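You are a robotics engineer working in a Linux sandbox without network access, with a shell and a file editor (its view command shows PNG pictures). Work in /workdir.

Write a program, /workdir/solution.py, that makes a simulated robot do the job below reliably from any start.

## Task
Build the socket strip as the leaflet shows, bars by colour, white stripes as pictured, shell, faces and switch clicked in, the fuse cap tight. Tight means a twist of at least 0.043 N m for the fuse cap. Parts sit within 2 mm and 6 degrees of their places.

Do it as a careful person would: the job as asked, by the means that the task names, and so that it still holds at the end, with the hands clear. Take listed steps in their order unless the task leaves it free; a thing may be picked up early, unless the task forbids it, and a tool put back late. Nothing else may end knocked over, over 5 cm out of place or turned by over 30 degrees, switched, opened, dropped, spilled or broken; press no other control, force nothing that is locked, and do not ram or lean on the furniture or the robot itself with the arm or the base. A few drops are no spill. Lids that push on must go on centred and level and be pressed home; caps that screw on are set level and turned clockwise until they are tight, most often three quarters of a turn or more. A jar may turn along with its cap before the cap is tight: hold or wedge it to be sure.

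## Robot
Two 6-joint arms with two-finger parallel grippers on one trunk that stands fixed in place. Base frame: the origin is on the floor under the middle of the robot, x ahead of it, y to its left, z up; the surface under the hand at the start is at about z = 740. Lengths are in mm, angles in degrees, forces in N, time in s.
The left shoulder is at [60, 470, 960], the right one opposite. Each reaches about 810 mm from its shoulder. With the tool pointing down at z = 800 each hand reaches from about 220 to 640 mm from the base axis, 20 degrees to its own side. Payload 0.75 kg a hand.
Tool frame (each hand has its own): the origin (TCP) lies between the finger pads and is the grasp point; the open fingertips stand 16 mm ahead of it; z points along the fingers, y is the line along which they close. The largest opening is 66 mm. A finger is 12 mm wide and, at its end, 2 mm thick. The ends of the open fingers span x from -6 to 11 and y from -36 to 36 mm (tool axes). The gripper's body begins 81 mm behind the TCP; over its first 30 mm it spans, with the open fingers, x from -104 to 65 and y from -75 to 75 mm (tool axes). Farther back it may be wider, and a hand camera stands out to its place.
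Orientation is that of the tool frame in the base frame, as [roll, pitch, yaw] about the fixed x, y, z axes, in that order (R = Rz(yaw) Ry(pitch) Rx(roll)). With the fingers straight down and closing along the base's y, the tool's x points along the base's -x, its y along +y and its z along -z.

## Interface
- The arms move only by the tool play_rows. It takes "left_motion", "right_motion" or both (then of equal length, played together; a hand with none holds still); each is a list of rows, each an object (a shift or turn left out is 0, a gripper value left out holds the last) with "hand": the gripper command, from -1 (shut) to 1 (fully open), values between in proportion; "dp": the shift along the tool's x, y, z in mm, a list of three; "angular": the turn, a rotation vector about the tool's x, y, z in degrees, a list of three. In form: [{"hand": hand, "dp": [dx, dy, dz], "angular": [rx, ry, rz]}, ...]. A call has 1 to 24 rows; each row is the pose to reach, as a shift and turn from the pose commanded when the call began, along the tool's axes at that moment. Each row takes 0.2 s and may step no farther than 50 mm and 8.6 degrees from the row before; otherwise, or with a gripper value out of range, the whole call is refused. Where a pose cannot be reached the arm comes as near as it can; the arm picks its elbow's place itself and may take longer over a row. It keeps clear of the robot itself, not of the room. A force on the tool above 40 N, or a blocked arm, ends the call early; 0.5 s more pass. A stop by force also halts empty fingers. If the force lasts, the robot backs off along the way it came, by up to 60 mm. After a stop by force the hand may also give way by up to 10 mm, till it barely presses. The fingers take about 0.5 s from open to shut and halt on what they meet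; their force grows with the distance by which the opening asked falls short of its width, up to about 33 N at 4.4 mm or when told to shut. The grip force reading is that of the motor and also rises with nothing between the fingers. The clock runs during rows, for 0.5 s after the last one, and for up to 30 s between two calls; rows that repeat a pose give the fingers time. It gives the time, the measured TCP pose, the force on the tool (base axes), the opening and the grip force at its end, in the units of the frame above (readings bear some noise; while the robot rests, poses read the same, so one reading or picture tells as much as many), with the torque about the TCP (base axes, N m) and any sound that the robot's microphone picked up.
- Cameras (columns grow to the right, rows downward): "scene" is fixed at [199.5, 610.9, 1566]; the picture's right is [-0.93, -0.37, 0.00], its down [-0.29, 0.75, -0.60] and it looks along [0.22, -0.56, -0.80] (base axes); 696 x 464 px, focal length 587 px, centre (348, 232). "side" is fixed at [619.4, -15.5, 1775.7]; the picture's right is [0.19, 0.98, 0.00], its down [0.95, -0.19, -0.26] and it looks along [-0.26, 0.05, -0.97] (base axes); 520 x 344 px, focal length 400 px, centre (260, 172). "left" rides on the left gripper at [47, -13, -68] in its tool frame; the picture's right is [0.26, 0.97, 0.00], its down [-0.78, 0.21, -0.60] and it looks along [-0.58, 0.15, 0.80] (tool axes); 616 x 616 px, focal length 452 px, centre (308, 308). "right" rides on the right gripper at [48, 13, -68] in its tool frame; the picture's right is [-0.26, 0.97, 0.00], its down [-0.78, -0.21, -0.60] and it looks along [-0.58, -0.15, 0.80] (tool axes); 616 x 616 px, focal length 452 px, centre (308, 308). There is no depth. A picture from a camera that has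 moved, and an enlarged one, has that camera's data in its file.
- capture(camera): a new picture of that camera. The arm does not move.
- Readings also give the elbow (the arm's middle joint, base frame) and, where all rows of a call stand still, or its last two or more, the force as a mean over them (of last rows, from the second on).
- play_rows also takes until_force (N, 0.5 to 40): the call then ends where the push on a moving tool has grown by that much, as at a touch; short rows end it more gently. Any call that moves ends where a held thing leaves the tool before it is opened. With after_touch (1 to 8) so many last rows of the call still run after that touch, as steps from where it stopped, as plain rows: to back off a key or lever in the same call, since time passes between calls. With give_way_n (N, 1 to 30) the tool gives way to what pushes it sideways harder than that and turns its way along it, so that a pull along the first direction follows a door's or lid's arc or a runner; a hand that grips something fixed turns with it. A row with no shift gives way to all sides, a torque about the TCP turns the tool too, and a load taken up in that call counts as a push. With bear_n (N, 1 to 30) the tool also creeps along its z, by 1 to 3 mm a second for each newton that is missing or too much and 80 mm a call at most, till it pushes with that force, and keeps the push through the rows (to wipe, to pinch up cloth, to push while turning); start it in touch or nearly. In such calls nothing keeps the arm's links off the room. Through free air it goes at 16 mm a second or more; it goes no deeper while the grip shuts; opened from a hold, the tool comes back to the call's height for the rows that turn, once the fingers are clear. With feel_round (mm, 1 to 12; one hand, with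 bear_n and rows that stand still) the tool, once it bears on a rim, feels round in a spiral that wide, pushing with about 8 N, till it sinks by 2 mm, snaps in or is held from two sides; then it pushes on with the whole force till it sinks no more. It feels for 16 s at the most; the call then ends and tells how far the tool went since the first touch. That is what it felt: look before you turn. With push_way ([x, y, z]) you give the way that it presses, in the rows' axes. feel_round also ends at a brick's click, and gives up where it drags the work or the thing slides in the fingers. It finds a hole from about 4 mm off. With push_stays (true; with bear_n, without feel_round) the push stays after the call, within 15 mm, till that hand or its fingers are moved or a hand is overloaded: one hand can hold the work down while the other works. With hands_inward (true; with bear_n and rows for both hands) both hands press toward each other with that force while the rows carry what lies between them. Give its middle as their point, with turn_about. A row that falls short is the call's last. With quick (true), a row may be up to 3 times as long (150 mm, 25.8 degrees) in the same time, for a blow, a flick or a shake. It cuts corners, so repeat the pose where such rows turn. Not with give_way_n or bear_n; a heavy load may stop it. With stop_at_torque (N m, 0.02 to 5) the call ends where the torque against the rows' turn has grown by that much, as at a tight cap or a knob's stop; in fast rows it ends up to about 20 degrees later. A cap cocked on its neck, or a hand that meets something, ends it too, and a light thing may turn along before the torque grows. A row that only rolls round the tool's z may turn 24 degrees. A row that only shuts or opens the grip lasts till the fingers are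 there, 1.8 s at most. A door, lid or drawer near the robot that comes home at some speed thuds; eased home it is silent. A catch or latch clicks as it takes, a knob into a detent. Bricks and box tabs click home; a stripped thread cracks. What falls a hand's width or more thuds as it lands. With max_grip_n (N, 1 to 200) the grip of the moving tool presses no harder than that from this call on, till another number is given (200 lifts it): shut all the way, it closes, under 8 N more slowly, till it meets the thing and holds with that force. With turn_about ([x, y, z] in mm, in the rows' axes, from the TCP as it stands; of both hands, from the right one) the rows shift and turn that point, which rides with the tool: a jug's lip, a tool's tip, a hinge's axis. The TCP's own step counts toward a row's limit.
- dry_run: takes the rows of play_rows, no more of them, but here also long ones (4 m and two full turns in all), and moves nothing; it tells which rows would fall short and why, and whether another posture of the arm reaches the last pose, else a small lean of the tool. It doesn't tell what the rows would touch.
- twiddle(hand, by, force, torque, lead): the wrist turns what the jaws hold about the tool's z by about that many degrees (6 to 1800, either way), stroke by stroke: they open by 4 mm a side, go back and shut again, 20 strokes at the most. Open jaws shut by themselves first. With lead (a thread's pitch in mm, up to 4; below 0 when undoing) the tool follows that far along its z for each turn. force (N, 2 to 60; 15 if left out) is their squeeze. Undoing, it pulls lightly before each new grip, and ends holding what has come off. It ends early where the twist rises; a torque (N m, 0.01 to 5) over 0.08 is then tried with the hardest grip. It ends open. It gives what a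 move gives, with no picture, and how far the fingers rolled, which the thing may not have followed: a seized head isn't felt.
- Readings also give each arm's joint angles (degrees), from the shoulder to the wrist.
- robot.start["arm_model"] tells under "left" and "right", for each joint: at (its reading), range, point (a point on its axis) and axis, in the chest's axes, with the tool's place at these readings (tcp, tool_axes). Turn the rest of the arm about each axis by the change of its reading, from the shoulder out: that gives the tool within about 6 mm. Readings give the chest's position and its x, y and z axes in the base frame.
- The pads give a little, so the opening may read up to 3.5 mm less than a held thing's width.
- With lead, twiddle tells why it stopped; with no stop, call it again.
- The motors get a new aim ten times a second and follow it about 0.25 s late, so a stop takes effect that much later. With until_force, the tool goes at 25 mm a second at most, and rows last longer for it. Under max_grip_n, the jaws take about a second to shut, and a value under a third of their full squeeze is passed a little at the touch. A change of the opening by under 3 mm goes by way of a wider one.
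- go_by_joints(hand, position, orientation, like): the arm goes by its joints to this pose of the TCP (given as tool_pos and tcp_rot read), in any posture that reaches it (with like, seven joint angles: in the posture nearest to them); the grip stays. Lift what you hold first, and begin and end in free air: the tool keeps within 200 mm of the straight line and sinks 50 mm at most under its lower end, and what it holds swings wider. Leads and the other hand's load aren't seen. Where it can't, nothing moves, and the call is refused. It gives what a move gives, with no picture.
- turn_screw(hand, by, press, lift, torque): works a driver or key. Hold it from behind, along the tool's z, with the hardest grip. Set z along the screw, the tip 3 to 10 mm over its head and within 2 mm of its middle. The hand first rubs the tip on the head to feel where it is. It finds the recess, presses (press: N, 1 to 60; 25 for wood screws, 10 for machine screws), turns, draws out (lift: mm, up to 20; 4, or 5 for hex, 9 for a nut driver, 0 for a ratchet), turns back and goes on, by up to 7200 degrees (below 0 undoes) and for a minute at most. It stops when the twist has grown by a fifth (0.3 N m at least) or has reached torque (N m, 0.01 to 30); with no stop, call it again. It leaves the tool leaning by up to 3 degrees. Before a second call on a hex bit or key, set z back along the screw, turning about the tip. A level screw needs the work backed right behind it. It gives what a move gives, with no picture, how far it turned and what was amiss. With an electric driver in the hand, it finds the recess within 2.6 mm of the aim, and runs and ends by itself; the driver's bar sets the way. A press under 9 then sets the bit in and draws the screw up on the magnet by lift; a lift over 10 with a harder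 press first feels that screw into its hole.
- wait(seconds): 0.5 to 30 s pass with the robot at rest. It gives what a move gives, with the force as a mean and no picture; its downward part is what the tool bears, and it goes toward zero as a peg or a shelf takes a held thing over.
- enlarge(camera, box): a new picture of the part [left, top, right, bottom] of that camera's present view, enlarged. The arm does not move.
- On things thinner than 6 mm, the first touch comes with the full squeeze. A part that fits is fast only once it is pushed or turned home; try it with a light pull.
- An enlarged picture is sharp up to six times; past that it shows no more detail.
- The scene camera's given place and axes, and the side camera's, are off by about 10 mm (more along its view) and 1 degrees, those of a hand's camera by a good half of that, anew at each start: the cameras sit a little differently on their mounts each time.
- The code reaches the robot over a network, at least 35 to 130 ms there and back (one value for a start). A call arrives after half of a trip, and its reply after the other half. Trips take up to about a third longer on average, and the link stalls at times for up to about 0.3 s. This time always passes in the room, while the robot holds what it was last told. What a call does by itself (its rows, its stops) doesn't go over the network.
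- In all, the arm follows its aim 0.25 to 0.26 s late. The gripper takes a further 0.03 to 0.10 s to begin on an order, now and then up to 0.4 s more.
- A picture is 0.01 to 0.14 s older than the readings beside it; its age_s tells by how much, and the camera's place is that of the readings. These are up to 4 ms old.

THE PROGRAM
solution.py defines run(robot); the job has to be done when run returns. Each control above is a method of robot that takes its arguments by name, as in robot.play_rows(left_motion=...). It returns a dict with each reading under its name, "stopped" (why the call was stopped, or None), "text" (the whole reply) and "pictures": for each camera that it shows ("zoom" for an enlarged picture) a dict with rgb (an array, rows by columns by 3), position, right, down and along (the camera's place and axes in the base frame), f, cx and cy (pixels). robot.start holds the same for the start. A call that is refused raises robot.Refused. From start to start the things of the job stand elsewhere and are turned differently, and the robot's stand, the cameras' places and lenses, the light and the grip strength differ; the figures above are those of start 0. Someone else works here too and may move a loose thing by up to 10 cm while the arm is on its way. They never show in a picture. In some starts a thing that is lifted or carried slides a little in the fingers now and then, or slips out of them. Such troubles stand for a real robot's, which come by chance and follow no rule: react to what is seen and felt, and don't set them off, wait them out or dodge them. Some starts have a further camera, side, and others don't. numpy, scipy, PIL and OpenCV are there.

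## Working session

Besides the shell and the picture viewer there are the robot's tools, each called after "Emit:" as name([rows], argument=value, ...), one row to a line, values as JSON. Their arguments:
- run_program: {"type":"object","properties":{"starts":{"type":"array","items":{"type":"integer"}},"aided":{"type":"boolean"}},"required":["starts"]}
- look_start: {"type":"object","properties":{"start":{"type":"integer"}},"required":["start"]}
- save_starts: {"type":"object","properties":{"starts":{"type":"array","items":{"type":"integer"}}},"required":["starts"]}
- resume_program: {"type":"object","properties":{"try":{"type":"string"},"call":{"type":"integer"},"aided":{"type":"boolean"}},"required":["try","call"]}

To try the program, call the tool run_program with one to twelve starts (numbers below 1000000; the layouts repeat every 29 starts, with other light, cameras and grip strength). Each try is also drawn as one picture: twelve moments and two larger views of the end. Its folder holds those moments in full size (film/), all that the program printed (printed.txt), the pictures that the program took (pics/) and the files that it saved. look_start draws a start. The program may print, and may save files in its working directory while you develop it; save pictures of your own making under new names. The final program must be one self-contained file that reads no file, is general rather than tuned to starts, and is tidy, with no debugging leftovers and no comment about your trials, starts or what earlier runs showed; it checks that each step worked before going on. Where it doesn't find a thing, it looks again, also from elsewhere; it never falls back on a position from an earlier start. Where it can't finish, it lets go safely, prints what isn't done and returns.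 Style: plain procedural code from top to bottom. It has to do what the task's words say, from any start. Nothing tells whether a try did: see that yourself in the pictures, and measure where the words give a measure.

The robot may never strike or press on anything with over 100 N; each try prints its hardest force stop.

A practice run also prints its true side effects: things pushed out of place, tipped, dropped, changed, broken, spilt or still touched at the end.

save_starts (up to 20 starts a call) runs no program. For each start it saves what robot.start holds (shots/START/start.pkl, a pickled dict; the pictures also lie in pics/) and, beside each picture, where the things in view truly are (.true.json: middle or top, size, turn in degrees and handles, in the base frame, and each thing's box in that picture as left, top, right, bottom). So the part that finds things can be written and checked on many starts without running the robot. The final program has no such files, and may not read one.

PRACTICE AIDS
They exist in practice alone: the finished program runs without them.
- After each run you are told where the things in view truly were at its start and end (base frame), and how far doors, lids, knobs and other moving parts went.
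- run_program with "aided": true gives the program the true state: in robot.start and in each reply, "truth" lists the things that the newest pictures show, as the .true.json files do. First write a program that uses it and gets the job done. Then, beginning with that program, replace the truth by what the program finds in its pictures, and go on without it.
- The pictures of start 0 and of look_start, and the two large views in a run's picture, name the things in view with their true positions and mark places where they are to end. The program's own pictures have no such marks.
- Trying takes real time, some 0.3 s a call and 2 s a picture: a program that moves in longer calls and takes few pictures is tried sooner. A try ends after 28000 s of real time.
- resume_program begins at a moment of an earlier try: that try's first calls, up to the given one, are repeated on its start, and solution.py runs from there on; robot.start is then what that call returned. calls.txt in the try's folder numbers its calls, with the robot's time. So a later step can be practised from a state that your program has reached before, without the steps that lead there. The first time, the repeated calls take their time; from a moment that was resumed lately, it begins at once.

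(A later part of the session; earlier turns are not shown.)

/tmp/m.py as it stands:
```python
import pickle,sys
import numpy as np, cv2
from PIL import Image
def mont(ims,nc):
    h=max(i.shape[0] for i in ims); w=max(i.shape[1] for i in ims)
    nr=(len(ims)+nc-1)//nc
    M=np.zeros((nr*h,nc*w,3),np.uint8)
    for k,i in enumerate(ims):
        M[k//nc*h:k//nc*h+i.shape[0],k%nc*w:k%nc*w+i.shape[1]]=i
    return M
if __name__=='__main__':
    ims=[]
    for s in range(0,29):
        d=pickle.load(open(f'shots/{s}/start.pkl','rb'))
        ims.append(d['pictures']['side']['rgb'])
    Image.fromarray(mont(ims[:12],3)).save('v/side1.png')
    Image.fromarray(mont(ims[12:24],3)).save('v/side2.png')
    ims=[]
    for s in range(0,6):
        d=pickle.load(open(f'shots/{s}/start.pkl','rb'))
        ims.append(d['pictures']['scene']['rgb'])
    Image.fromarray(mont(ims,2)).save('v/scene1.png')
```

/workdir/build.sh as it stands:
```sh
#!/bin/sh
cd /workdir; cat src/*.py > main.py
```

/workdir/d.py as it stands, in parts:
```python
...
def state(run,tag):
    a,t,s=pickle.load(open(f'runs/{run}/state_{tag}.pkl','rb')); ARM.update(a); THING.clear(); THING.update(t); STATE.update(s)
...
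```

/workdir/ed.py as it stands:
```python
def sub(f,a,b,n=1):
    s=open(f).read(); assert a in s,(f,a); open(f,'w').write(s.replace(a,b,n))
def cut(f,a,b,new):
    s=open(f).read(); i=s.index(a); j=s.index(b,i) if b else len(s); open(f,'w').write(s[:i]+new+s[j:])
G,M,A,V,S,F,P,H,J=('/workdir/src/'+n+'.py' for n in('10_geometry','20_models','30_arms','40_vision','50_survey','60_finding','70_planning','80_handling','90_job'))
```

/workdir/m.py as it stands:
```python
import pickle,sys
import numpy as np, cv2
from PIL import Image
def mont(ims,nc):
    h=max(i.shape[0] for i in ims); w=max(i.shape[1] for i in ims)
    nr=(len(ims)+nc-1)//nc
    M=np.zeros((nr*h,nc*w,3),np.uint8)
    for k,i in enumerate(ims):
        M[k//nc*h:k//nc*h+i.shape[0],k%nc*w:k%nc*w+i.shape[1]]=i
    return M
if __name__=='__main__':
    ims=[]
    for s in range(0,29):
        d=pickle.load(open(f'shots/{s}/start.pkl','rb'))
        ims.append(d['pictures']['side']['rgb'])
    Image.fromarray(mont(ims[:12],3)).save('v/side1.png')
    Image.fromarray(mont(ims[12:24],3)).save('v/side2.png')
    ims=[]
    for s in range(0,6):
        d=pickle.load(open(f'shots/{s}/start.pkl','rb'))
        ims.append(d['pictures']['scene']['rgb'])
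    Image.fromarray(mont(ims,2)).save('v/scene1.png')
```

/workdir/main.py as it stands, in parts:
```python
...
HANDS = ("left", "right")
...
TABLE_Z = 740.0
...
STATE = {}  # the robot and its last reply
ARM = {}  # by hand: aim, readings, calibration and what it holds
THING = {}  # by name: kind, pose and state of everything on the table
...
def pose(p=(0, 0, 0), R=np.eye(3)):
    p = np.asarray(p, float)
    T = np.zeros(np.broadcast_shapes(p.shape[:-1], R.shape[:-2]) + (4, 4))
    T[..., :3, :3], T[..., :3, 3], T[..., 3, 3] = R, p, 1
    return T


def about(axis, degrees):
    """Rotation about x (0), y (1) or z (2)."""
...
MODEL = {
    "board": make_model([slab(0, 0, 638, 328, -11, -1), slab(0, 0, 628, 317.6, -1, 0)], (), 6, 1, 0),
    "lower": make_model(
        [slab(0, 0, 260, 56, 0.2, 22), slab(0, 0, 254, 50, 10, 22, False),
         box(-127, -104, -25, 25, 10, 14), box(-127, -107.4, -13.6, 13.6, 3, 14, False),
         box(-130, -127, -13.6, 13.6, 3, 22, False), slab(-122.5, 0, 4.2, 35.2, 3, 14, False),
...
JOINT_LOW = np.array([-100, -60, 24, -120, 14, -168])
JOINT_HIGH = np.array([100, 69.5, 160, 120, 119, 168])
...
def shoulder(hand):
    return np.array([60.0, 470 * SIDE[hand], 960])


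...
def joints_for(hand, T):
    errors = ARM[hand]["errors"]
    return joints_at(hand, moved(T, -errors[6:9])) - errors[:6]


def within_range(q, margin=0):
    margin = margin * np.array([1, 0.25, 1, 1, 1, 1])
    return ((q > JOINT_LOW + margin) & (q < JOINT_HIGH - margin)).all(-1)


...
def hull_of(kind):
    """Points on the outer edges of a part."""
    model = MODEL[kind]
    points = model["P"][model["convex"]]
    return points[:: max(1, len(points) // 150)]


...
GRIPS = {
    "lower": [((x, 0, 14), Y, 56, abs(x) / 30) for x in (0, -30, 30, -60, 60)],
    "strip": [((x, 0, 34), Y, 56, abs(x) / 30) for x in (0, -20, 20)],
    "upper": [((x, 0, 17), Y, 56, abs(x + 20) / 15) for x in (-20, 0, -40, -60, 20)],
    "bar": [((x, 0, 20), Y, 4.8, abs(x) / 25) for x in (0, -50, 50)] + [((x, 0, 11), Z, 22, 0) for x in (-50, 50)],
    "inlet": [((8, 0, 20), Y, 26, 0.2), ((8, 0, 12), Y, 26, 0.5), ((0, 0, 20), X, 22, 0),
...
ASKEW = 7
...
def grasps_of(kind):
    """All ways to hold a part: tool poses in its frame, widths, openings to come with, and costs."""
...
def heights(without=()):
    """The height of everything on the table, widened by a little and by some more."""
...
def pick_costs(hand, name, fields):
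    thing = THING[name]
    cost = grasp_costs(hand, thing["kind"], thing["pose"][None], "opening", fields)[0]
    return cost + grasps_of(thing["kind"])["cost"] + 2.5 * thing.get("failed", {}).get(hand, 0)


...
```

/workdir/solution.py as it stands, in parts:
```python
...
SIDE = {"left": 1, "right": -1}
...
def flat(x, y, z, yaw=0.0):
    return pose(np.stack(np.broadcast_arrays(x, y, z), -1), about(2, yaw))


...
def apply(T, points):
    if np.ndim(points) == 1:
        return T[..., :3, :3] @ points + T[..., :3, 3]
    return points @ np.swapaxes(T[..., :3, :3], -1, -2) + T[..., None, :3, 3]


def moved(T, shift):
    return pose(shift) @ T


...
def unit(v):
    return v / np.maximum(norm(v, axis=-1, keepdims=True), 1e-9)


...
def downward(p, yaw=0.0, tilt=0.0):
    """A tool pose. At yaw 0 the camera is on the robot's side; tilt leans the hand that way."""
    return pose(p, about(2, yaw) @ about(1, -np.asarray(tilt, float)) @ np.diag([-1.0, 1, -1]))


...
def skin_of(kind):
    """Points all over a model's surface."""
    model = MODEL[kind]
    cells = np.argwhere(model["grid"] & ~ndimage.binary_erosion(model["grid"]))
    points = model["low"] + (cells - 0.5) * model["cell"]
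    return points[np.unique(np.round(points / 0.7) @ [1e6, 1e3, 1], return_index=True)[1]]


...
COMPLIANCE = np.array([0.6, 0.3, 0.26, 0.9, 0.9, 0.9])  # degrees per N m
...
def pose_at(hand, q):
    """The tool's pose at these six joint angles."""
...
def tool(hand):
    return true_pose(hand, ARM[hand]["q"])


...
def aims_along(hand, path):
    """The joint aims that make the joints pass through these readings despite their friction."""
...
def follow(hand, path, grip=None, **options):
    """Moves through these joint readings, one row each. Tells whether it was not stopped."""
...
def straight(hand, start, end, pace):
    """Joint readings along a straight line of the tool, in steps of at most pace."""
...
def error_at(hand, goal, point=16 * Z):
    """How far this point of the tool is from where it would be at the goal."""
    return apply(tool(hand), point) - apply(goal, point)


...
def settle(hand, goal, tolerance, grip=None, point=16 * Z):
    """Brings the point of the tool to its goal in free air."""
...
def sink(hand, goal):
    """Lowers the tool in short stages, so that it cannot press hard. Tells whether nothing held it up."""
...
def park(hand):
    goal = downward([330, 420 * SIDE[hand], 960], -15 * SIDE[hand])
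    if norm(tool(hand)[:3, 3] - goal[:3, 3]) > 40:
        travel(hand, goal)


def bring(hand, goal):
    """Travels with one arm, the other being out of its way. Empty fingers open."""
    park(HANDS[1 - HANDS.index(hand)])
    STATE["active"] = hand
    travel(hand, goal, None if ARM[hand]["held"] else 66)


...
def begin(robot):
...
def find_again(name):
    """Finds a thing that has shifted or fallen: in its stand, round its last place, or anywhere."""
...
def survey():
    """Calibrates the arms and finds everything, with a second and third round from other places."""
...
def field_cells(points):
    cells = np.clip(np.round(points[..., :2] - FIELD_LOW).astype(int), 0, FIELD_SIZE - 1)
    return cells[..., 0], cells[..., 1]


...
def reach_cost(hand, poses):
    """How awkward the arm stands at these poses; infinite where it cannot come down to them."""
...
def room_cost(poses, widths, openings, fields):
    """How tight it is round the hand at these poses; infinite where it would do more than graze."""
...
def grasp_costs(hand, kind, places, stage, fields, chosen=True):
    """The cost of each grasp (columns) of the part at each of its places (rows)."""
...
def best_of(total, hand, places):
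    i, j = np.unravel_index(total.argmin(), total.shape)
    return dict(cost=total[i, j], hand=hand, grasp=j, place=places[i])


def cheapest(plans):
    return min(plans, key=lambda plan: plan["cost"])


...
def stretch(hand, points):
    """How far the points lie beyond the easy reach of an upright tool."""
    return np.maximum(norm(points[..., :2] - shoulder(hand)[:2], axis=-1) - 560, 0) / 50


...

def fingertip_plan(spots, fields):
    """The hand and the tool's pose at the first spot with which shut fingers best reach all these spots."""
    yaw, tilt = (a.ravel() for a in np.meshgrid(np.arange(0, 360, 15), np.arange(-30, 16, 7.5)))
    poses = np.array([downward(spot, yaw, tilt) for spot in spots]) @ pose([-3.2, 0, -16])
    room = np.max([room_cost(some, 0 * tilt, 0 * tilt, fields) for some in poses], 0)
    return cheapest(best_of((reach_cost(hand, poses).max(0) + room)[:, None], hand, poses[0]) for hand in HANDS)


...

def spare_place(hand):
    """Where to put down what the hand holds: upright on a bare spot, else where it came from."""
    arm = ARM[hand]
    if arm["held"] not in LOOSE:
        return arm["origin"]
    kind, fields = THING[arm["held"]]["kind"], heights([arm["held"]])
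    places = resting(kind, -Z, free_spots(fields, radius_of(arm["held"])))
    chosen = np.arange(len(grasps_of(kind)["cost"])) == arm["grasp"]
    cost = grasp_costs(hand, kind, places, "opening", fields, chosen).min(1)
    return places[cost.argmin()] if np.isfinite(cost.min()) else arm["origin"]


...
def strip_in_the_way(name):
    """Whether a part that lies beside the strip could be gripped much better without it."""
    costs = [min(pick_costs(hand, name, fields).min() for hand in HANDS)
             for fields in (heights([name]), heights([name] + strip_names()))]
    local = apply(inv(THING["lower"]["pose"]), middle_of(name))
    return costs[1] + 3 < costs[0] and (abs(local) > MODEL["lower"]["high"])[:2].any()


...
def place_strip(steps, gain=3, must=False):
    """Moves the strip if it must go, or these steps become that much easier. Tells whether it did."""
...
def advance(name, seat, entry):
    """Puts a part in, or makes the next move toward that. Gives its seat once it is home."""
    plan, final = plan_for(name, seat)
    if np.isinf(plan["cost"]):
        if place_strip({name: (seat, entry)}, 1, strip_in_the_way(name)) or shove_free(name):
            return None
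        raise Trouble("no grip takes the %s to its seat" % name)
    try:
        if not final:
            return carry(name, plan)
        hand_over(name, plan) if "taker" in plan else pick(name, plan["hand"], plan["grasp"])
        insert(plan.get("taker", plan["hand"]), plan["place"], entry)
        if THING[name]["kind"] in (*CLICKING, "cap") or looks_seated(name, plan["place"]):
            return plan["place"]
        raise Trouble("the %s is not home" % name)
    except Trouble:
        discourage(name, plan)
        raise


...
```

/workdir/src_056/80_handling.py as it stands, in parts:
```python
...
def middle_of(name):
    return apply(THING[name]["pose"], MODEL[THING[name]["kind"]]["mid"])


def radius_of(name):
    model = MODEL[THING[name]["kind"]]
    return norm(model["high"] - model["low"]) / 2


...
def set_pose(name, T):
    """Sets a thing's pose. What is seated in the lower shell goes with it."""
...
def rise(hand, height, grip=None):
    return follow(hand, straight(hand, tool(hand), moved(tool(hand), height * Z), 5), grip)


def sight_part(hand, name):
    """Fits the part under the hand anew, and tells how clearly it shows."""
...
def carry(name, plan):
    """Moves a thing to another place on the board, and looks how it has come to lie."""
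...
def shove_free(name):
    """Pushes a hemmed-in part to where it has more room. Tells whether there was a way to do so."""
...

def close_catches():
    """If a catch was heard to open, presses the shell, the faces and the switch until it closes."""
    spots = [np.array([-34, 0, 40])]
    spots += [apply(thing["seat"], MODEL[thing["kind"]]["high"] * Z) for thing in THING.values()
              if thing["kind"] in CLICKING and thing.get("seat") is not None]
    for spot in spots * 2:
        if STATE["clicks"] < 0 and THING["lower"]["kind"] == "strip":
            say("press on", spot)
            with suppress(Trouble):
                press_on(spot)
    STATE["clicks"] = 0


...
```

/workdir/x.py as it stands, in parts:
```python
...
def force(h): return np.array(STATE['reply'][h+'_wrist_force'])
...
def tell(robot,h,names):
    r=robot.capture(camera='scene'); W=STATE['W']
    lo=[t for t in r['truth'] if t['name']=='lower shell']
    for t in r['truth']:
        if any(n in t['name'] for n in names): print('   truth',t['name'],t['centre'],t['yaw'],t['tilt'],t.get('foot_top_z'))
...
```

```bash
cd /workdir; export OPENBLAS_NUM_THREADS=1; cut -c1-300 o1.txt; cat > m4.py <<'E'
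from d import *
state('054_start117','fuse')
for h in HANDS: ARM[h]['glare']=0
print(shoulder('right'),STATE['board'][:3,3],MODEL['board']['high'])
u=about(2,24)@X
def table(kind,R0=np.eye(3)):
    THING['t']=dict(kind=kind,pose=None); F=heights(['t']); out=[]
    for yaw in range(0,90 if kind=='face' else 180,10 if kind=='face' else 20):
        best=0
        for dd in range(660,800,5):
            R=about(2,yaw+24)@R0; p=shoulder('right')+dd*u-R@MODEL[kind]['mid']; p[2]=TABLE_Z-(hull_of(kind)@R[2]).min()
            THING['t']['pose']=pose(p,R)
            if np.isfinite(pick_costs('right','t',F).min()): best=dd
        out.append(best)
    print(kind,out,len(grasps_of(kind)['cost']))
if __name__=='__main__':
  for k in('face','shutter','inlet','holder','switch','cap'): table(k)
  for k in('inlet','holder','switch','cap'): table(k,about(0,90))
  GRIPS["face"] += [(off*np.cross(Z,ax)+13*Z, ax, 46, ASKEW) for ax in (X,Y) for off in (-19,19)]
  grasps_of.cache_clear(); table('face')
E
time python m4.py
```

```text
[  60. -470.  960.] [474.78  70.7  751.  ] [319. 164.   0.]
face [730, 725, 730, 725, 710, 710, 725, 725, 730] 2880
shutter [725, 725, 725, 725, 725, 725, 725, 725, 725] 6140
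inlet [745, 740, 740, 740, 740, 740, 740, 740, 740] 4874
holder [745, 750, 750, 745, 750, 750, 745, 750, 750] 5452
switch [745, 745, 745, 745, 745, 745, 745, 745, 745] 10968
cap [730, 730, 725, 730, 730, 725, 730, 730, 725] 10368
inlet [695, 705, 720, 725, 735, 735, 735, 720, 705] 4874
holder [0, 660, 690, 705, 720, 720, 705, 690, 0] 5452
switch [700, 705, 725, 735, 730, 730, 740, 725, 705] 10968
cap [695, 690, 695, 720, 730, 730, 725, 695, 690] 10368
face [745, 745, 735, 725, 710, 710, 725, 735, 745] 4032
real	0m17.778s
user	0m17.138s
sys	0m0.455s
```

```bash
cd /workdir; cut -c1-300 o1.txt; sed -n 90,306p src/30_arms.py; sed -n 55,120p x.py
```

```text
fingers 0.7629291369068547
fingers 0.7778304647133705
  cal [] {}
  cal [('l', 'u', 0.9), ('l', 'l', 0.9), ('l', 'l', 0.9), ('l', 'l', 0.1), ('l', 'l', 0.9), ('l', 'u', 0.8), ('r', 'l', 1.0)] {'lower': (array([517.,  24.]), -89), 'upper': (array([422.,  23.]), -89)}
  cal [('l', 'l', 0.9), ('l', 'u', 0.9), ('l', 'l', 0.9), ('l', 'u', 0.9), ('l', 'l', 0.9), ('l', 'u', 1.0), ('l', 'l', 0.1), ('l', 'u', 0.8), ('l', 'l', 0.9), ('l', 'u', 0.9), ('l', 'l', 1.0), ('l', 'u', 0.1), ('r', 'l', 0.2), ('r', 'l', 0.4), ('r', 'u', 0.4), ('r', 'l', 0.7), ('r', 'l', 0.4), ('r'
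  cal [('l', 'l', 0.9), ('l', 'u', 0.9), ('l', 'l', 0.9), ('l', 'u', 0.9), ('l', 'l', 0.9), ('l', 'u', 0.9), ('l', 'l', 0.1), ('l', 'u', 0.8), ('l', 'l', 0.9), ('l', 'u', 0.9), ('l', 'l', 1.0), ('l', 'u', 0.1), ('r', 'l', 0.1), ('r', 'u', 0.9), ('r', 'l', 0.7), ('r', 'u', 0.4), ('r', 'u', 1.0), ('r'
  cal [('l', 'l', 0.9), ('l', 'u', 0.9), ('l', 'l', 0.9), ('l', 'u', 0.9), ('l', 'l', 0.8), ('l', 'u', 1.0), ('l', 'l', 0.1), ('l', 'u', 0.8), ('l', 'l', 0.9), ('l', 'u', 0.9), ('l', 'l', 1.0), ('l', 'u', 0.1), ('r', 'l', 0.1), ('r', 'u', 0.9), ('r', 'l', 0.4), ('r', 'u', 0.5), ('r', 'u', 1.0), ('r'
calibrated [10, 3] 20
0 False [array([ 0.57, -0.04, -0.18, -2.81, -0.37, -3.85, -2.78, -1.85, -2.54,  1.74,  8.62, -1.5 , -0.27, -0.28, -0.01]), array([ 0.47,  0.02,  0.18, -0.79, -0.56,  2.13,  2.78,  1.85, -1.11, -6.76,  2.22, -6.57, -0.29,  0.33,  0.22])]
fingers 0.7354883267841911
fingers 0.7693348167243927
  cal [] {}
  cal [('l', 'u', 0.9), ('l', 'l', 0.8), ('l', 'l', 0.9), ('l', 'l', 0.3), ('l', 'u', 0.7), ('r', 'l', 0.9), ('r', 'l', 0.1), ('r', 'l', 0.0), ('r', 'l', 0.7)] {'lower': (array([515.,  23.]), -89), 'upper': (array([420.,  22.]), -89)}
  cal [('l', 'l', 1.0), ('l', 'u', 0.9), ('l', 'l', 0.7), ('l', 'u', 0.7), ('l', 'l', 0.9), ('l', 'u', 0.1), ('l', 'l', 1.0), ('l', 'u', 0.8), ('l', 'l', 0.8), ('l', 'u', 0.7), ('l', 'u', 0.3), ('r', 'u', 0.8), ('r', 'l', 0.6), ('r', 'u', 0.5), ('r', 'l', 0.8), ('r', 'l', 0.8), ('r', 'u', 0.5), ('r'
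  cal [('l', 'l', 1.0), ('l', 'u', 0.9), ('l', 'l', 0.8), ('l', 'u', 0.7), ('l', 'b', 0.9), ('l', 'l', 0.9), ('l', 'u', 0.1), ('l', 'l', 0.9), ('l', 'u', 0.8), ('l', 'l', 0.7), ('l', 'u', 0.7), ('l', 'b', 0.9), ('l', 'u', 0.3), ('r', 'u', 0.8), ('r', 'l', 0.6), ('r', 'l', 0.8), ('r', 'l', 0.8), ('r'
  cal [('l', 'l', 1.0), ('l', 'u', 0.9), ('l', 'l', 0.8), ('l', 'u', 0.7), ('l', 'l', 0.9), ('l', 'u', 0.1), ('l', 'l', 1.0), ('l', 'u', 0.8), ('l', 'b', 1.0), ('l', 'l', 0.8), ('l', 'u', 0.7), ('l', 'u', 0.3), ('r', 'u', 0.8), ('r', 'l', 0.6), ('r', 'l', 0.8), ('r', 'l', 0.8), ('r', 'u', 0.5), ('r'
calibrated [10, 7] 21
1 True [array([ 0.57,  0.23, -0.3 , -2.85, -0.38, -3.75, -2.88, -1.12, -0.64,  1.76,  8.61, -1.48, -0.28, -0.31, -0.02]), array([ 0.47,  0.08,  0.06, -0.74, -0.57,  2.11,  2.87,  1.12, -0.89, -6.68,  2.29, -6.49, -0.28,  0.33,  0.21])]
left [0.26, 0.65, 0.7]
left [0.31, 0.6, 0.64]
left [0.35, 0.67, 0.61]
left [0.21, 0.67, 0.66]
left [0.33, 0.6, 0.7]
left [0.27, 0.0, 0.56]
right [0.18, 0.39, 0.44]
right [0.17, 0.57, 0.4]
right [0.21, 0.52, 0.38]
right [0.24, 0.46, 0.43]
right [0.25, 0.53, 0.44]
right [0.24, 0.52, 0.58]
    if active and ARM[active]["held"] and "left the tool" in (reply["stopped"] or ""):
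        name, ARM[active]["held"] = ARM[active]["held"], None
        raise Trouble("the %s slipped from the fingers" % name)
    return reply


def trailing(q, way):
    """How far joints that move this way (-1 to 1) stay off their aim, by weight and friction."""
    upper, fore, roll, pitch = np.radians([q[1] + 11, q[1] + q[2], q[3], q[4]])
    hand = np.sin(fore) * np.cos(pitch) + np.cos(fore) * np.sin(pitch) * np.cos(roll)
    load = np.array([1, np.sin(upper), np.sin(fore), hand])
    sag = [0, load @ [0.26, 0.95, 0.55, 0.14], load @ [0.04, 0, 0.46, 0.08],
           -0.4 * np.sin(fore) * np.sin(roll) * np.sin(pitch),
           0.38 * (np.sin(fore) * np.cos(roll) * np.cos(pitch) + np.cos(fore) * np.sin(pitch)), 0]
    friction = [0.24, load @ [0.31, 0.47, 0.11, 0.08], 0.45, 0.15, 0.15, 0.22]
    return np.array(sag) - way * np.array(friction)


def play(hand, aims, grip=None, **options):
    """Plays one row for each of these joint aims."""
    arm = ARM[hand]
    back = inv(pose_at(hand, arm["aim"]))
    rows = []
    for aim in aims:
        step = back @ pose_at(hand, aim)
        rows.append({"dp": step[:3, 3].tolist(), "angular": turn_of(step).tolist()})
        if grip is not None:
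            rows[-1]["hand"] = float(np.clip(grip / 33 - 1, -1, 1))
    try:
        reply = STATE["robot"].play_rows(**{hand + "_motion": rows}, **options)
    except STATE["robot"].Refused as refusal:
        raise Trouble("a move of the %s arm was refused: %s" % (hand, refusal))
    arm["aim"] = np.array(aims[-1])
    return take_in(reply, hand)


def aims_along(hand, path):
    """The joint aims that make the joints pass through these readings despite their friction."""
    aims, last, way = [], ARM[hand]["q"], np.zeros(6)
    for q in path:
        moving = np.abs(q - last) > 0.05
        way = np.where(moving, np.sign(q - last), way)
        last = np.where(moving, q, last)
        aims.append(q - trailing(q, way) - ARM[hand]["bias"])
    return aims


def follow(hand, path, grip=None, **options):
    """Moves through these joint readings, one row each. Tells whether it was not stopped."""
    aims = [ARM[hand]["aim"]]
    for aim in aims_along(hand, path):
        step = inv(pose_at(hand, aims[-1])) @ pose_at(hand, aim)
        count = int(max(norm(step[:3, 3]) / 46, norm(turn_of(step)) / 8.2)) + 1
        aims += list(np.linspace(aims[-1], aim, count + 1)[1:])
    for first in range(1, len(aims), 20):
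        reply = play(hand, aims[first:first + 20], grip, **options)
        if reply["stopped"] or "robot's body" in reply["text"]:
            return False
    return True


def straight(hand, start, end, pace):
    """Joint readings along a straight line of the tool, in steps of at most pace."""
    turn = turn_of(end @ inv(start))
    shift = end[:3, 3] - start[:3, 3]
    count = int(max(norm(shift) / pace, norm(turn) / min(7, pace))) + 1
    u = np.arange(1, count + 1)[:, None] / count
    return list(joints_for(hand, pose(start[:3, 3] + u * shift, rotation(u * turn) @ start[:3, :3])))


def rest(seconds=0.5):
    return take_in(STATE["robot"].wait(seconds=seconds))


def error_at(hand, goal, point=16 * Z):
    """How far this point of the tool is from where it would be at the goal."""
    return apply(tool(hand), point) - apply(goal, point)


def descend(hand, goal, rise, grip=None, **options):
    """Comes down slowly to the pose from straight above it, and learns from what it misses."""
    top = moved(goal, rise * Z)
    path = straight(hand, tool(hand), top, 10)
    return follow(hand, path + path[-1:] + straight(hand, top, goal, 2.5), grip, **options)


def learn(hand, goal, gain=0.6):
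    ARM[hand]["bias"] = ARM[hand]["bias"] + gain * np.clip(ARM[hand]["q"] - joints_for(hand, goal), -1, 1)


def settle(hand, goal, tolerance, grip=None, point=16 * Z):
    """Brings the point of the tool to its goal in free air."""
    for _ in range(6):
        if not descend(hand, goal, 8, grip):
            raise Trouble("the %s arm was stopped on its way down" % hand)
        learn(hand, goal)
        if norm(error_at(hand, goal, point) * [1, 1, 0.5]) < tolerance:
            return


def sink(hand, goal):
    """Lowers the tool in short stages, so that it cannot press hard. Tells whether nothing held it up."""
    while True:
        height = error_at(hand, goal)[2]
        stage = moved(goal, max(height - 8, 0) * Z)
        if not follow(hand, straight(hand, tool(hand), stage, 2.5)) or error_at(hand, stage)[2] > 4:
            return False
        if height <= 8:
            return True


def relax(hand):
    """Aims the arm just below where it stands, so that it hardly presses and does not pull."""
    follow(hand, [joints_for(hand, moved(tool(hand), -0.8 * Z))] * 2)


def press(hand, point, newtons):
    """Presses straight down at this point of the tool."""
    q = ARM[hand]["q"]
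    lever = (apply(pose_at(hand, q + np.eye(6)), point) - apply(pose_at(hand, q), point))[:, 2]
    push = -newtons * np.degrees(lever) / 1000 * COMPLIANCE
    aims = np.linspace(ARM[hand]["aim"], aims_along(hand, [q + push])[0], 6)
    play(hand, [*aims[1:], aims[-1]])


def set_grip(hand, width, **options):
    return play(hand, [ARM[hand]["aim"]] * 2, width, **options)


def hand_hull():
    """Points on the shut hand in the tool frame, and how each shifts with the opening."""
    points = []
    for back in (0, 3, 6, 10, 14, 19, 25, 32, 40, 50, 70):
        rear, front, inner, outer = finger_section(0, back)
        points += [(x, side * y, 16 - back, side / 2) for x in np.linspace(rear, front, 4)
                   for y in (inner, outer) for side in (-1, 1)]
    for xs, ys, zs in (((-28, 30), np.linspace(-76, 76, 7), (-80, -112)),
                       ((40, 66), (-27, 0, 27), (-62, -92)),
                       ((-105, -75, -45), (-26, 0, 26), (-98, -140)),
                       ((-32, 32), (-36, 36), (-150, -200, -235))):
        points += [(x, y, z, 0) for x in xs for y in ys for z in zs]
    return np.array(points)[:, :3], np.array(points)[:, 3:] * Y


HAND_POINTS, HAND_SPREAD = hand_hull()


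def hand_points(width):
    return HAND_POINTS + np.asarray(width)[..., None, None] * HAND_SPREAD


def body_gap(poses):
    """How far the hand stays from the robot's trunk at these poses."""
    points = apply(poses, HAND_POINTS[~HAND_SPREAD.any(1)])
    return np.maximum(points[..., 0] - TRUNK_FRONT, points[..., 2] - TRUNK_TOP).min(-1)


def hull_of(kind):
    """Points on the outer edges of a part."""
    model = MODEL[kind]
    points = model["P"][model["convex"]]
    return points[:: max(1, len(points) // 150)]


def carried_points(hand):
    points = hand_points(ARM[hand]["width"])
    held = ARM[hand]["held"]
    if held:
        points = np.r_[points, apply(ARM[hand]["grip"], hull_of(THING[held]["kind"]))]
    return points


def raised(hand, T, points, level):
    """The pose above T with all points above the level, drawn in to stay within reach."""
    T = moved(T, Z * max(0, level - apply(T, points)[:, 2].min()))
    while body_gap(T) < 10:
        T = moved(T, 5 * Z)
    inward = unit((shoulder(hand) - T[:3, 3] + T[:3, 2] * WRIST_TO_TCP) * [1, 1, 0])
    while joints_for(hand, T)[2] < JOINT_LOW[2]:
        T = moved(T, 3 * inward)
    return T


def travel(hand, goal, grip=None, level=BOARD_Z + 80):
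    """Goes to the pose over the top of everything on the table."""
    points = carried_points(hand)
    start = tool(hand)
    ARM[hand]["bias"] = np.zeros(6)
    first, last = raised(hand, start, points, level), raised(hand, goal, points, level)
    a, b = joints_for(hand, first), joints_for(hand, last)
    way = pose_at(hand, np.linspace(a, b, 21))
    step = inv(way[:-1]) @ way[1:]
    count = int(20 * max(norm(step[:, :3, 3], axis=1).max() / 40, norm(turn_of(step), axis=1).max() / 7.5))
    path = straight(hand, start, first, 25) if norm(first - start) > 1 else []
    path += [joints_for(hand, raised(hand, true_pose(hand, q), points, level))
             for q in np.linspace(a, b, count + 2)[1:]]
    if norm(last - goal) > 1:
        path += straight(hand, last, goal, 15)
    if not follow(hand, path + path[-1:], grip):
        raise Trouble("the %s arm was stopped on its way" % hand)
    miss = ARM[hand]["q"] - path[-1]
    ARM[hand]["aim"] += miss - np.clip(miss, -0.4, 0.4)


def park(hand):
    goal = downward([330, 420 * SIDE[hand], 960], -15 * SIDE[hand])
    if norm(tool(hand)[:3, 3] - goal[:3, 3]) > 40:
        travel(hand, goal)


def bring(hand, goal):
    """Travels with one arm, the other being out of its way. Empty fingers open."""
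    park(HANDS[1 - HANDS.index(hand)])
    STATE["active"] = hand
    travel(hand, goal, None if ARM[hand]["held"] else 66)


main.play=play
def short(r): return ' | '.join(l for l in r['text'].split('\n') if l and not any(l.startswith(k) for k in('left_','right_','chest','time_s','left joints','right joints','stops so far')))[:260]
main.force=force; main.checkpoint=dump


def report(TR):
    tl=[t for t in TR if t['name']=='lower shell'][0]; W=STATE['W']=THING['lower']['pose']@inv(flat(*tl['centre'][:2],751,tl['yaw'])); o=[]
    for n,th in THING.items():
        c=[t for t in TR if (n.split()[0] in t['name'] and 'bar' in t['name'] if th['kind']=='bar' else KIND.get(t['name'])==th['kind'])]
        if not c or th['pose'] is None: continue
        t=min(c,key=lambda t:norm(apply(W,np.array(t['centre']))-middle_of(n))); e=norm(apply(W,np.array(t['centre']))-middle_of(n)); per=360/FOLD[th['kind']]
        dy=(yaw_of(inv(W)@th['pose'])-t['yaw']+per/2)%per-per/2 if per>20 and t['tilt']<60 else 0; dt=angle_between(th['pose'][:3,2],Z)-t['tilt']
        if e>3 or abs(dy)>4 or abs(dt)>4: o.append(f'{n} e{e:.0f} yaw{dy:.0f} tilt{dt:.0f}')
    print('REPORT',o,'t',STATE['reply']['time_s'],'cpu',round(time.process_time()))

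def run(robot):
    import traceback
    try: main.run(robot)
    except Exception as e:
        log(traceback.format_exc()); builtins.print('EXC',repr(e)[:150])
        try: dump('exc')
        except Exception: pass
def quiet(*a):
    log(*a)
    if a[0].startswith(('Not done','The socket')): builtins.print(a[0][:40])
main.print=quiet
```

```bash
cd /workdir; export OPENBLAS_NUM_THREADS=1; python - <<'E'
from ed import *
sub(A,'''def press(hand, point, newtons):
    """Presses straight down at this point of the tool."""
    q = ARM[hand]["q"]
    lever = (apply(pose_at(hand, q + np.eye(6)), point) - apply(pose_at(hand, q), point))[:, 2]
    push = -newtons * np.degrees(lever) / 1000 * COMPLIANCE
    aims = np.linspace(ARM[hand]["aim"], aims_along(hand, [q + push])[0], 6)
''','''def push_for(hand, point, newtons):
    """The change in the joints' aim that presses straight down at this point of the tool."""
    q = ARM[hand]["q"]
    lever = (apply(pose_at(hand, q + np.eye(6)), point) - apply(pose_at(hand, q), point))[:, 2]
    return -newtons * np.degrees(lever) / 1000 * COMPLIANCE


def press(hand, point, newtons):
    goal = ARM[hand]["q"] + push_for(hand, point, newtons)
    aims = np.linspace(ARM[hand]["aim"], aims_along(hand, [goal])[0], 6)
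''')
sub(P,'''def fingertip_plan(spots, fields):
''','''def fingertip_plan(spots, fields, lean=30):
''')
sub(P,'np.arange(0, 360, 15), np.arange(-30, 16, 7.5)))\n    poses = np.array([downward(spot','np.arange(0, 360, 15), np.arange(-lean, 16, 7.5)))\n    poses = np.array([downward(spot')
sub(P,'''def spare_place(hand):''','''def dragging_plan(name):
    """Where shut fingers bear on a low part that lies far off, and the shift that draws it nearer."""
    kind, T, fields = THING[name]["kind"], THING[name]["pose"], heights([name])
    hull, skin = apply(T, hull_of(kind)), apply(T, skin_of(kind))
    top = skin[skin[:, 2] > skin[:, 2].max() - 2]
    middle = top.mean(0)
    hand = min(HANDS, key=lambda side: stretch(side, middle))
    back = unit((shoulder(hand) - middle) * [1, 1, 0])
    shifts = (about(2, [0, 20, -20, 40, -40]) @ back)[:, None] * np.arange(4, 61, 4)[:, None]
    clear = (fields[0][field_cells(hull + shifts[..., None, :])] < hull[:, 2] + 3).all(2)
    gain = np.minimum.accumulate(clear, axis=1) * (shifts @ back)
    if stretch(hand, middle) < 2 or gain.max() < 10 or np.ptp(hull[:, 2]) > 1.2 * radius_of(name) + 8:
        return dict(cost=np.inf)
    way = shifts.reshape(-1, 3)[gain.argmax()]
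    start = middle + 0.25 * ((top - middle) @ back).max() * back + 4 * Z
    return dict(fingertip_plan([start, start + way], fields, 52.5), way=way)


def spare_place(hand):''')
sub(H,'''def close_catches():''','''def drag_nearer(name):
    """Draws a far part nearer with shut fingers that bear on it. Tells whether there was a way to do so."""
    plan, before = dragging_plan(name), middle_of(name)
    if np.isinf(plan["cost"]):
        return False
    hand = plan["hand"]
    say("drag", name, hand, plan["cost"], plan["way"], plan["place"][:3, 3])
    bring(hand, moved(plan["place"], 38 * Z))
    sight_part(hand, name)
    goal = moved(plan["place"], middle_of(name) - before)
    settle(hand, moved(goal, 7 * Z), 1.5, 0)
    sink(hand, moved(goal, -3 * Z))
    push, start = push_for(hand, 16 * Z, 6), tool(hand)
    say("   on top", error_at(hand, goal))
    follow(hand, [q + push for q in straight(hand, start, moved(start, plan["way"]), 3)])
    say("   drawn", error_at(hand, goal), force(hand))
    set_pose(name, moved(THING[name]["pose"], plan["way"]))
    rise(hand, 45)
    find_again(name)
    return True


def close_catches():''')
sub(J,'''        if place_strip({name: (seat, entry)}, 1, strip_in_the_way(name)) or shove_free(name):
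''','''        if drag_nearer(name) or place_strip({name: (seat, entry)}, 1, strip_in_the_way(name)) or shove_free(name):
''')
E
./build.sh; cat strip.py | head -40; sed -n 12,20p src/80_handling.py
cat > m5.py <<'E'
from m4 import *
for kind,R0 in (('face',np.eye(3)),('face',about(0,180)),('holder',about(0,90)),('cap',about(0,90)),('switch',np.eye(3)),('inlet',about(0,90)),('shutter',np.eye(3)),('cap',np.eye(3)),('holder',np.eye(3))):
  THING['t']=dict(kind=kind,pose=None); o=[]
  for dd in (700,730,740,750,760,770):
    R=about(2,45+24)@R0; p=shoulder('right')+dd*u-R@MODEL[kind]['mid']; p[2]=TABLE_Z-(hull_of(kind)@R[2]).min()
    THING['t']['pose']=pose(p,R); pl=dragging_plan('t'); o.append((dd,float(round(pl['cost'],1)),int(norm(pl.get('way',0)))))
  print(kind,radius_of('t').round(),o)
E
python m5.py
cat > t4.py <<'E'
from x import *
def run(robot):
    import traceback
    try:
        begin(robot); survey()
        n=min((k for k in THING if k.startswith('face')),key=lambda k:-norm(middle_of(k)[:2]-shoulder('right')[:2]))
        h=min(HANDS,key=lambda s:stretch(s,middle_of(n))); F=heights([n]); s=SIDE[h]
        places=np.array([flat(*(shoulder(h)+d*about(2,-s*a)@X)[:2],TABLE_Z,y) for d in (695,) for a in (18,22,26) for y in range(0,360,10)])
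        first=pick_costs(h,n,F); tot=grasp_costs(h,'face',places,'opening',F,np.isfinite(first))+first
        plan=best_of(tot,h,places); print(n,h,plan['cost'],plan['place'][:3,3])
        carry(n,plan); find_again(n)
        tell(robot,h,['face']) if 'W' in STATE else [print(t['centre'],t['yaw'],t['tilt']) for t in robot.capture(camera='scene')['truth'] if t['name']=='socket face']
        _f=main.fingertip_plan
        main.fingertip_plan=lambda sp,fi,lean=30: steep(sp,fi)
        print(drag_nearer(n),middle_of(n))
        park(h)
        [print(t['centre'],t['yaw'],t['tilt']) for t in robot.capture(camera='scene')['truth'] if t['name']=='socket face']
    except Exception: print(traceback.format_exc())
def steep(spots,fields):
    yaw, tilt = (a.ravel() for a in np.meshgrid(np.arange(0, 360, 15), [-52.5,-45]))
    poses = np.array([downward(spot, yaw, tilt) for spot in spots]) @ pose([-3.2, 0, -16])
    room = np.max([room_cost(some, 0 * tilt, 0 * tilt, fields) for some in poses], 0)
    return cheapest(best_of((reach_cost(hand, poses).max(0) + room)[:, None], hand, poses[0]) for hand in HANDS)
E
printf 'import sys; sys.path.insert(0,"/workdir")\nfrom t4 import *\n' > solution.py
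```

```text
import ast,re,sys
src=open('/workdir/main.py').read(); lines=src.split('\n'); drop=set()
tree=ast.parse(src)
def dbg(n): return isinstance(n,ast.Expr) and isinstance(n.value,ast.Call) and getattr(n.value.func,'id','') in('say','note','checkpoint')
for n in ast.walk(tree):
    if dbg(n) or (isinstance(n,(ast.For,ast.If)) and all(map(dbg,n.body)) and not n.orelse): drop|=set(range(n.lineno-1,n.end_lineno))
out='\n'.join(l for i,l in enumerate(lines) if i not in drop)
out=re.sub(r'\n{4,}','\n\n\n',out).rstrip()+'\n'
ast.parse(out); open(sys.argv[1] if len(sys.argv)>1 else '/workdir/solution.py','w').write(out); print(len(out.split('\n')),'lines')
def middle_of(name):
    return apply(THING[name]["pose"], MODEL[THING[name]["kind"]]["mid"])


def radius_of(name):
    model = MODEL[THING[name]["kind"]]
    return norm(model["high"] - model["low"]) / 2


[  60. -470.  960.] [474.78  70.7  751.  ] [319. 164.   0.]
face 33.0 [(700, 1.6, 60), (730, 6.8, 60), (740, inf, 60), (750, inf, 60), (760, inf, 59), (770, inf, 60)]
face 33.0 [(700, 1.6, 59), (730, 8.8, 60), (740, 9.5, 60), (750, inf, 59), (760, inf, 60), (770, inf, 60)]
holder 27.0 [(700, 1.6, 59), (730, 2.4, 60), (740, 2.8, 59), (750, 9.5, 59), (760, inf, 59), (770, inf, 60)]
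cap 15.0 [(700, 1.8, 60), (730, inf, 60), (740, inf, 60), (750, inf, 59), (760, inf, 59), (770, inf, 60)]
switch 20.0 [(700, 1.8, 60), (730, 3.2, 59), (740, inf, 60), (750, inf, 59), (760, inf, 60), (770, inf, 59)]
inlet 24.0 [(700, 1.7, 52), (730, 2.9, 59), (740, 3.5, 60), (750, inf, 60), (760, inf, 60), (770, inf, 60)]
shutter 15.0 [(700, 1.8, 55), (730, inf, 60), (740, inf, 60), (750, inf, 60), (760, inf, 60), (770, inf, 59)]
cap 15.0 [(700, 1.8, 60), (730, inf, 60), (740, inf, 59), (750, inf, 60), (760, inf, 60), (770, inf, 60)]
holder 27.0 [(700, inf, 0), (730, inf, 0), (740, inf, 0), (750, inf, 0), (760, inf, 0), (770, inf, 0)]
```

```bash
cd /workdir; export OPENBLAS_NUM_THREADS=1; cat > m6.py <<'E'
from m4 import *
print(JOINT_LOW,JOINT_HIGH)
F=heights()
for tilt in (-65,-60,-55,-52.5,-45,-37.5,-30,30,45,55):
    best=None
    for d in range(680,790,2):
        p=shoulder('right')+d*u; p[2]=759
        yaw=np.arange(0,360,3); T=downward(p,yaw,0*yaw+tilt)@pose([-3.2,0,-16]); q=joints_for('right',T)
        ok=within_range(q,1)&within_range(joints_for('right',moved(T,40*Z)))
        if ok.any(): k=np.nonzero(ok)[0]; k=k[len(k)//2]; best=(d,yaw[k],q[k],room_cost(T[k:k+1],np.zeros(1),np.zeros(1),F))
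    print(tilt,best)
E
python m6.py
```

```text
[  60. -470.  960.] [474.78  70.7  751.  ] [319. 164.   0.]
[-100  -60   24 -120   14 -168] [100.   69.5 160.  120.  119.  168. ]
-65 (742, np.int64(216), array([ 19.92,  69.21,  54.1 , 113.17,  18.46,  52.53]), array([inf]))
-60 (744, np.int64(216), array([20.18, 69.19, 50.37, 80.89, 16.08, 84.8 ]), array([inf]))
-55 (744, np.int64(213), array([ 21.36,  68.88,  47.57,  43.87,  15.63, 123.72]), array([inf]))
-52.5 (744, np.int64(207), array([ 23.26,  68.66,  46.42,  11.47,  15.34, 160.13]), array([inf]))
-45 (734, np.int64(210), array([ 22.57,  68.7 ,  41.89,  10.32,  27.69, 159.11]), array([0.]))
-37.5 (720, np.int64(210), array([ 22.8 ,  68.89,  37.69,   5.31,  38.88, 163.95]), array([0.]))
-30 (700, np.int64(213), array([ 22.49,  68.77,  34.78,   5.04,  49.61, 161.65]), array([0.]))
30 (696, np.int64(24), array([24.16, 68.4 , 34.9 , -2.18, 49.2 , -4.18]), array([0.]))
45 (732, np.int64(24), array([24.16, 68.64, 41.1 , -2.22, 27.76, -4.15]), array([0.]))
55 (744, np.int64(33), array([ 21.43,  69.21,  45.78,  39.6 ,  16.64, -51.85]), array([inf]))
```

```bash
cd /workdir; export OPENBLAS_NUM_THREADS=1; python - <<'E'
from ed import *
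sub(P,'''def fingertip_plan(spots, fields, lean=30):''','''def fingertip_plan(spots, fields, yaws=range(0, 360, 15), tilts=np.arange(-30, 16, 7.5)):''')
sub(P,'np.meshgrid(np.arange(0, 360, 15), np.arange(-lean, 16, 7.5))','np.meshgrid(yaws, tilts)')
sub(P,'fields, 52.5), way=way)','fields, range(0, 360, 3), range(-51, 52, 3)), way=way)')
sub(P,'0.25 * ((top - middle) @ back)','0.4 * ((top - middle) @ back)')
E
./build.sh; python m5.py; sed -i 's/lambda sp,fi,lean=30: steep(sp,fi)/lambda sp,fi,y,t: _f(sp,fi,y,[-45])/' t4.py
```

```text
[  60. -470.  960.] [474.78  70.7  751.  ] [319. 164.   0.]Traceback (most recent call last):
  File "/workdir/m5.py", line 6, in <module>
    THING['t']['pose']=pose(p,R); pl=dragging_plan('t'); o.append((dd,float(round(pl['cost'],1)),int(norm(pl.get('way',0)))))
                                     ~~~~~~~~~~~~~^^^^^
  File "/workdir/main.py", line 1877, in dragging_plan
    return dict(fingertip_plan([start, start + way], fields, range(0, 360, 3), range(-51, 52, 3)), way=way)
                ~~~~~~~~~~~~~~^^^^^^^^^^^^^^^^^^^^^^^^^^^^^^^^^^^^^^^^^^^^^^^^^^^^^^^^^^^^^^^^^^^
  File "/workdir/main.py", line 1825, in fingertip_plan
    room = np.max([room_cost(some, 0 * tilt, 0 * tilt, fields) for some in poses], 0)
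                   ~~~~~~~~~^^^^^^^^^^^^^^^^^^^^^^^^^^^^^^^^^^
  File "/workdir/main.py", line 1640, in room_cost
    gaps *= np.r_[HAND_SPREAD, HAND_SPREAD[:64]][:, 1]
numpy._core._exceptions._UFuncOutputCastingError: Cannot cast ufunc 'multiply' output from dtype('float64') to dtype('int64') with casting rule 'same_kind'
```

Emit:
run_program(starts=[204], aided=true)

```text
start 204: the program ran to its end; ended at 317 s after 148 calls; force stops 0; side effects: none; picture: runs/058_start204/film.png
truly, at the start (base frame, mm): lower shell middle [502.0, 67.0, 762.0], turned -89.0 degrees; brown contact bar middle [349.0, 282.0, 764.0], turned -89.0 degrees; green contact bar middle [384.0, 282.0, 764.0], turned -89.0 degrees; blue contact bar middle [419.0, 283.0, 764.0], turned -89.0 degrees; power inlet middle [563.0, 312.0, 763.0], turned 12.0 degrees; fuse holder middle [582.0, 222.0, 773.0], turned 130.0 degrees; ceramic fuse middle [352.0, -105.0, 769.0], turned -89.0 degrees; safety shutter middle [588.0, -6.0, 757.0], turned 110.0 degrees; safety shutter middle [353.0, 128.0, 757.0], turned -163.0 degrees; safety shutter middle [398.0, -312.0, 749.0], turned 100.0 degrees; upper shell middle [407.0, 65.0, 762.0], turned -89.0 degrees; switch button middle [650.0, -34.0, 752.0], turned -60.0 degrees; fuse cap middle [361.0, -267.0, 749.0], turned 2.0 degrees; socket face middle [494.0, -114.0, 758.0], turned -89.0 degrees; socket face middle [545.0, -209.0, 758.0], turned 65.0 degrees; socket face middle [643.0, -181.0, 756.0], turned -90.0 degrees
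truly, at the end (base frame, mm): lower shell middle [502.0, 67.0, 762.0], turned -89.0 degrees; brown contact bar middle [349.0, 282.0, 764.0], turned -89.0 degrees; green contact bar middle [384.0, 282.0, 764.0], turned -89.0 degrees; blue contact bar middle [419.0, 283.0, 764.0], turned -89.0 degrees; power inlet middle [563.0, 312.0, 763.0], turned 12.0 degrees; fuse holder middle [582.0, 222.0, 773.0], turned 130.0 degrees; ceramic fuse middle [352.0, -105.0, 769.0], turned -89.0 degrees; safety shutter middle [588.0, -6.0, 757.0], turned 110.0 degrees; safety shutter middle [353.0, 128.0, 757.0], turned -163.0 degrees; safety shutter middle [398.0, -312.0, 749.0], turned 100.0 degrees; upper shell middle [407.0, 65.0, 762.0], turned -89.0 degrees; switch button middle [650.0, -34.0, 752.0], turned -60.0 degrees; fuse cap middle [361.0, -267.0, 749.0], turned 2.0 degrees; socket face middle [494.0, -114.0, 758.0], turned -89.0 degrees; socket face middle [545.0, -209.0, 758.0], turned 65.0 degrees; socket face middle [717.0, -259.0, 747.0], turned -50.0 degrees
face 2 right 9.803982734680176 [ 721.  -255.2  740. ]
[494.0, -114.0, 758.0] -89.0 0
[545.0, -209.0, 758.0] 65.0 0
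[717.0, -259.0, 747.0] -50.0 0
Traceback (most recent call last):
  File "/workdir/t4.py", line 15, in run
    print(drag_nearer(n),middle_of(n))
          ~~~~~~~~~~~^^^
  File "/workdir/main.py", line 2464, in drag_nearer
    plan, before = dragging_plan(name), middle_of(name)
                   ~~~~~~~~~~~~~^^^^^^
  File "/workdir/main.py", line 1877, in dragging_plan
    return dict(fingertip_plan([start, start + way], fields, range(0, 360, 3), range(-51, 52, 3)), way=way)
                ~~~~~~~~~~~~~~^^^^^^^^^^^^^^^^^^^^^^^^^^^^^^^^^^^^^^^^^^^^^^^^^^^^^^^^^^^^^^^^^^^
  File "/workdir/t4.py", line 14, in <lambda>
    main.fingertip_plan=lambda sp,fi,y,t: _f(sp,fi,y,[-45])
                                          ~~^^^^^^^^^^^^^^^
  File "/workdir/main.py", line 1825, in fingertip_plan
    room = np.max([room_cost(some, 0 * tilt, 0 * tilt, fields) for some in poses], 0)
                   ~~~~~~~~~^^^^^^^^^^^^^^^^^^^^^^^^^^^^^^^^^^
  File "/workdir/main.py", line 1640, in room_cost
    gaps *= np.r_[HAND_SPREAD, HAND_SPREAD[:64]][:, 1]
numpy._core._exceptions._UFuncOutputCastingError: Cannot cast ufunc 'multiply' output from dtype('float64') to dtype('int64') with casting rule 'same_kind'
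```

```bash
cd /workdir; export OPENBLAS_NUM_THREADS=1; python - <<'E'
from ed import *
sub(P,'range(0, 360, 3), range(-51, 52, 3))','range(0, 360, 3), np.linspace(-51, 51, 35))')
E
./build.sh; python m5.py; sed -i 's/\[-45\])$/[-45.])/' t4.py; grep -n lambda t4.py
```

```text
[  60. -470.  960.] [474.78  70.7  751.  ] [319. 164.   0.]
face 33.0 [(700, 1.4, 60), (730, 2.3, 60), (740, 2.7, 60), (750, inf, 60), (760, inf, 59), (770, inf, 60)]
face 33.0 [(700, 1.4, 59), (730, 2.4, 60), (740, 6.2, 60), (750, inf, 59), (760, inf, 60), (770, inf, 60)]
holder 27.0 [(700, 1.3, 59), (730, 2.1, 60), (740, 2.5, 59), (750, 6.6, 59), (760, inf, 59), (770, inf, 60)]
cap 15.0 [(700, 1.7, 60), (730, 2.7, 60), (740, 9.2, 60), (750, inf, 59), (760, inf, 59), (770, inf, 60)]
switch 20.0 [(700, 1.7, 60), (730, 2.7, 59), (740, 7.4, 60), (750, inf, 59), (760, inf, 60), (770, inf, 59)]
inlet 24.0 [(700, 1.6, 52), (730, 2.5, 59), (740, 3.0, 60), (750, 8.9, 60), (760, inf, 60), (770, inf, 60)]
shutter 15.0 [(700, 1.7, 55), (730, 2.9, 60), (740, inf, 60), (750, inf, 60), (760, inf, 60), (770, inf, 59)]
cap 15.0 [(700, 1.7, 60), (730, 2.7, 60), (740, 19.2, 59), (750, inf, 60), (760, inf, 60), (770, inf, 60)]
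holder 27.0 [(700, inf, 0), (730, inf, 0), (740, inf, 0), (750, inf, 0), (760, inf, 0), (770, inf, 0)]
6:        n=min((k for k in THING if k.startswith('face')),key=lambda k:-norm(middle_of(k)[:2]-shoulder('right')[:2]))
7:        h=min(HANDS,key=lambda s:stretch(s,middle_of(n))); F=heights([n]); s=SIDE[h]
14:        main.fingertip_plan=lambda sp,fi,y,t: _f(sp,fi,y,[-45.])
```

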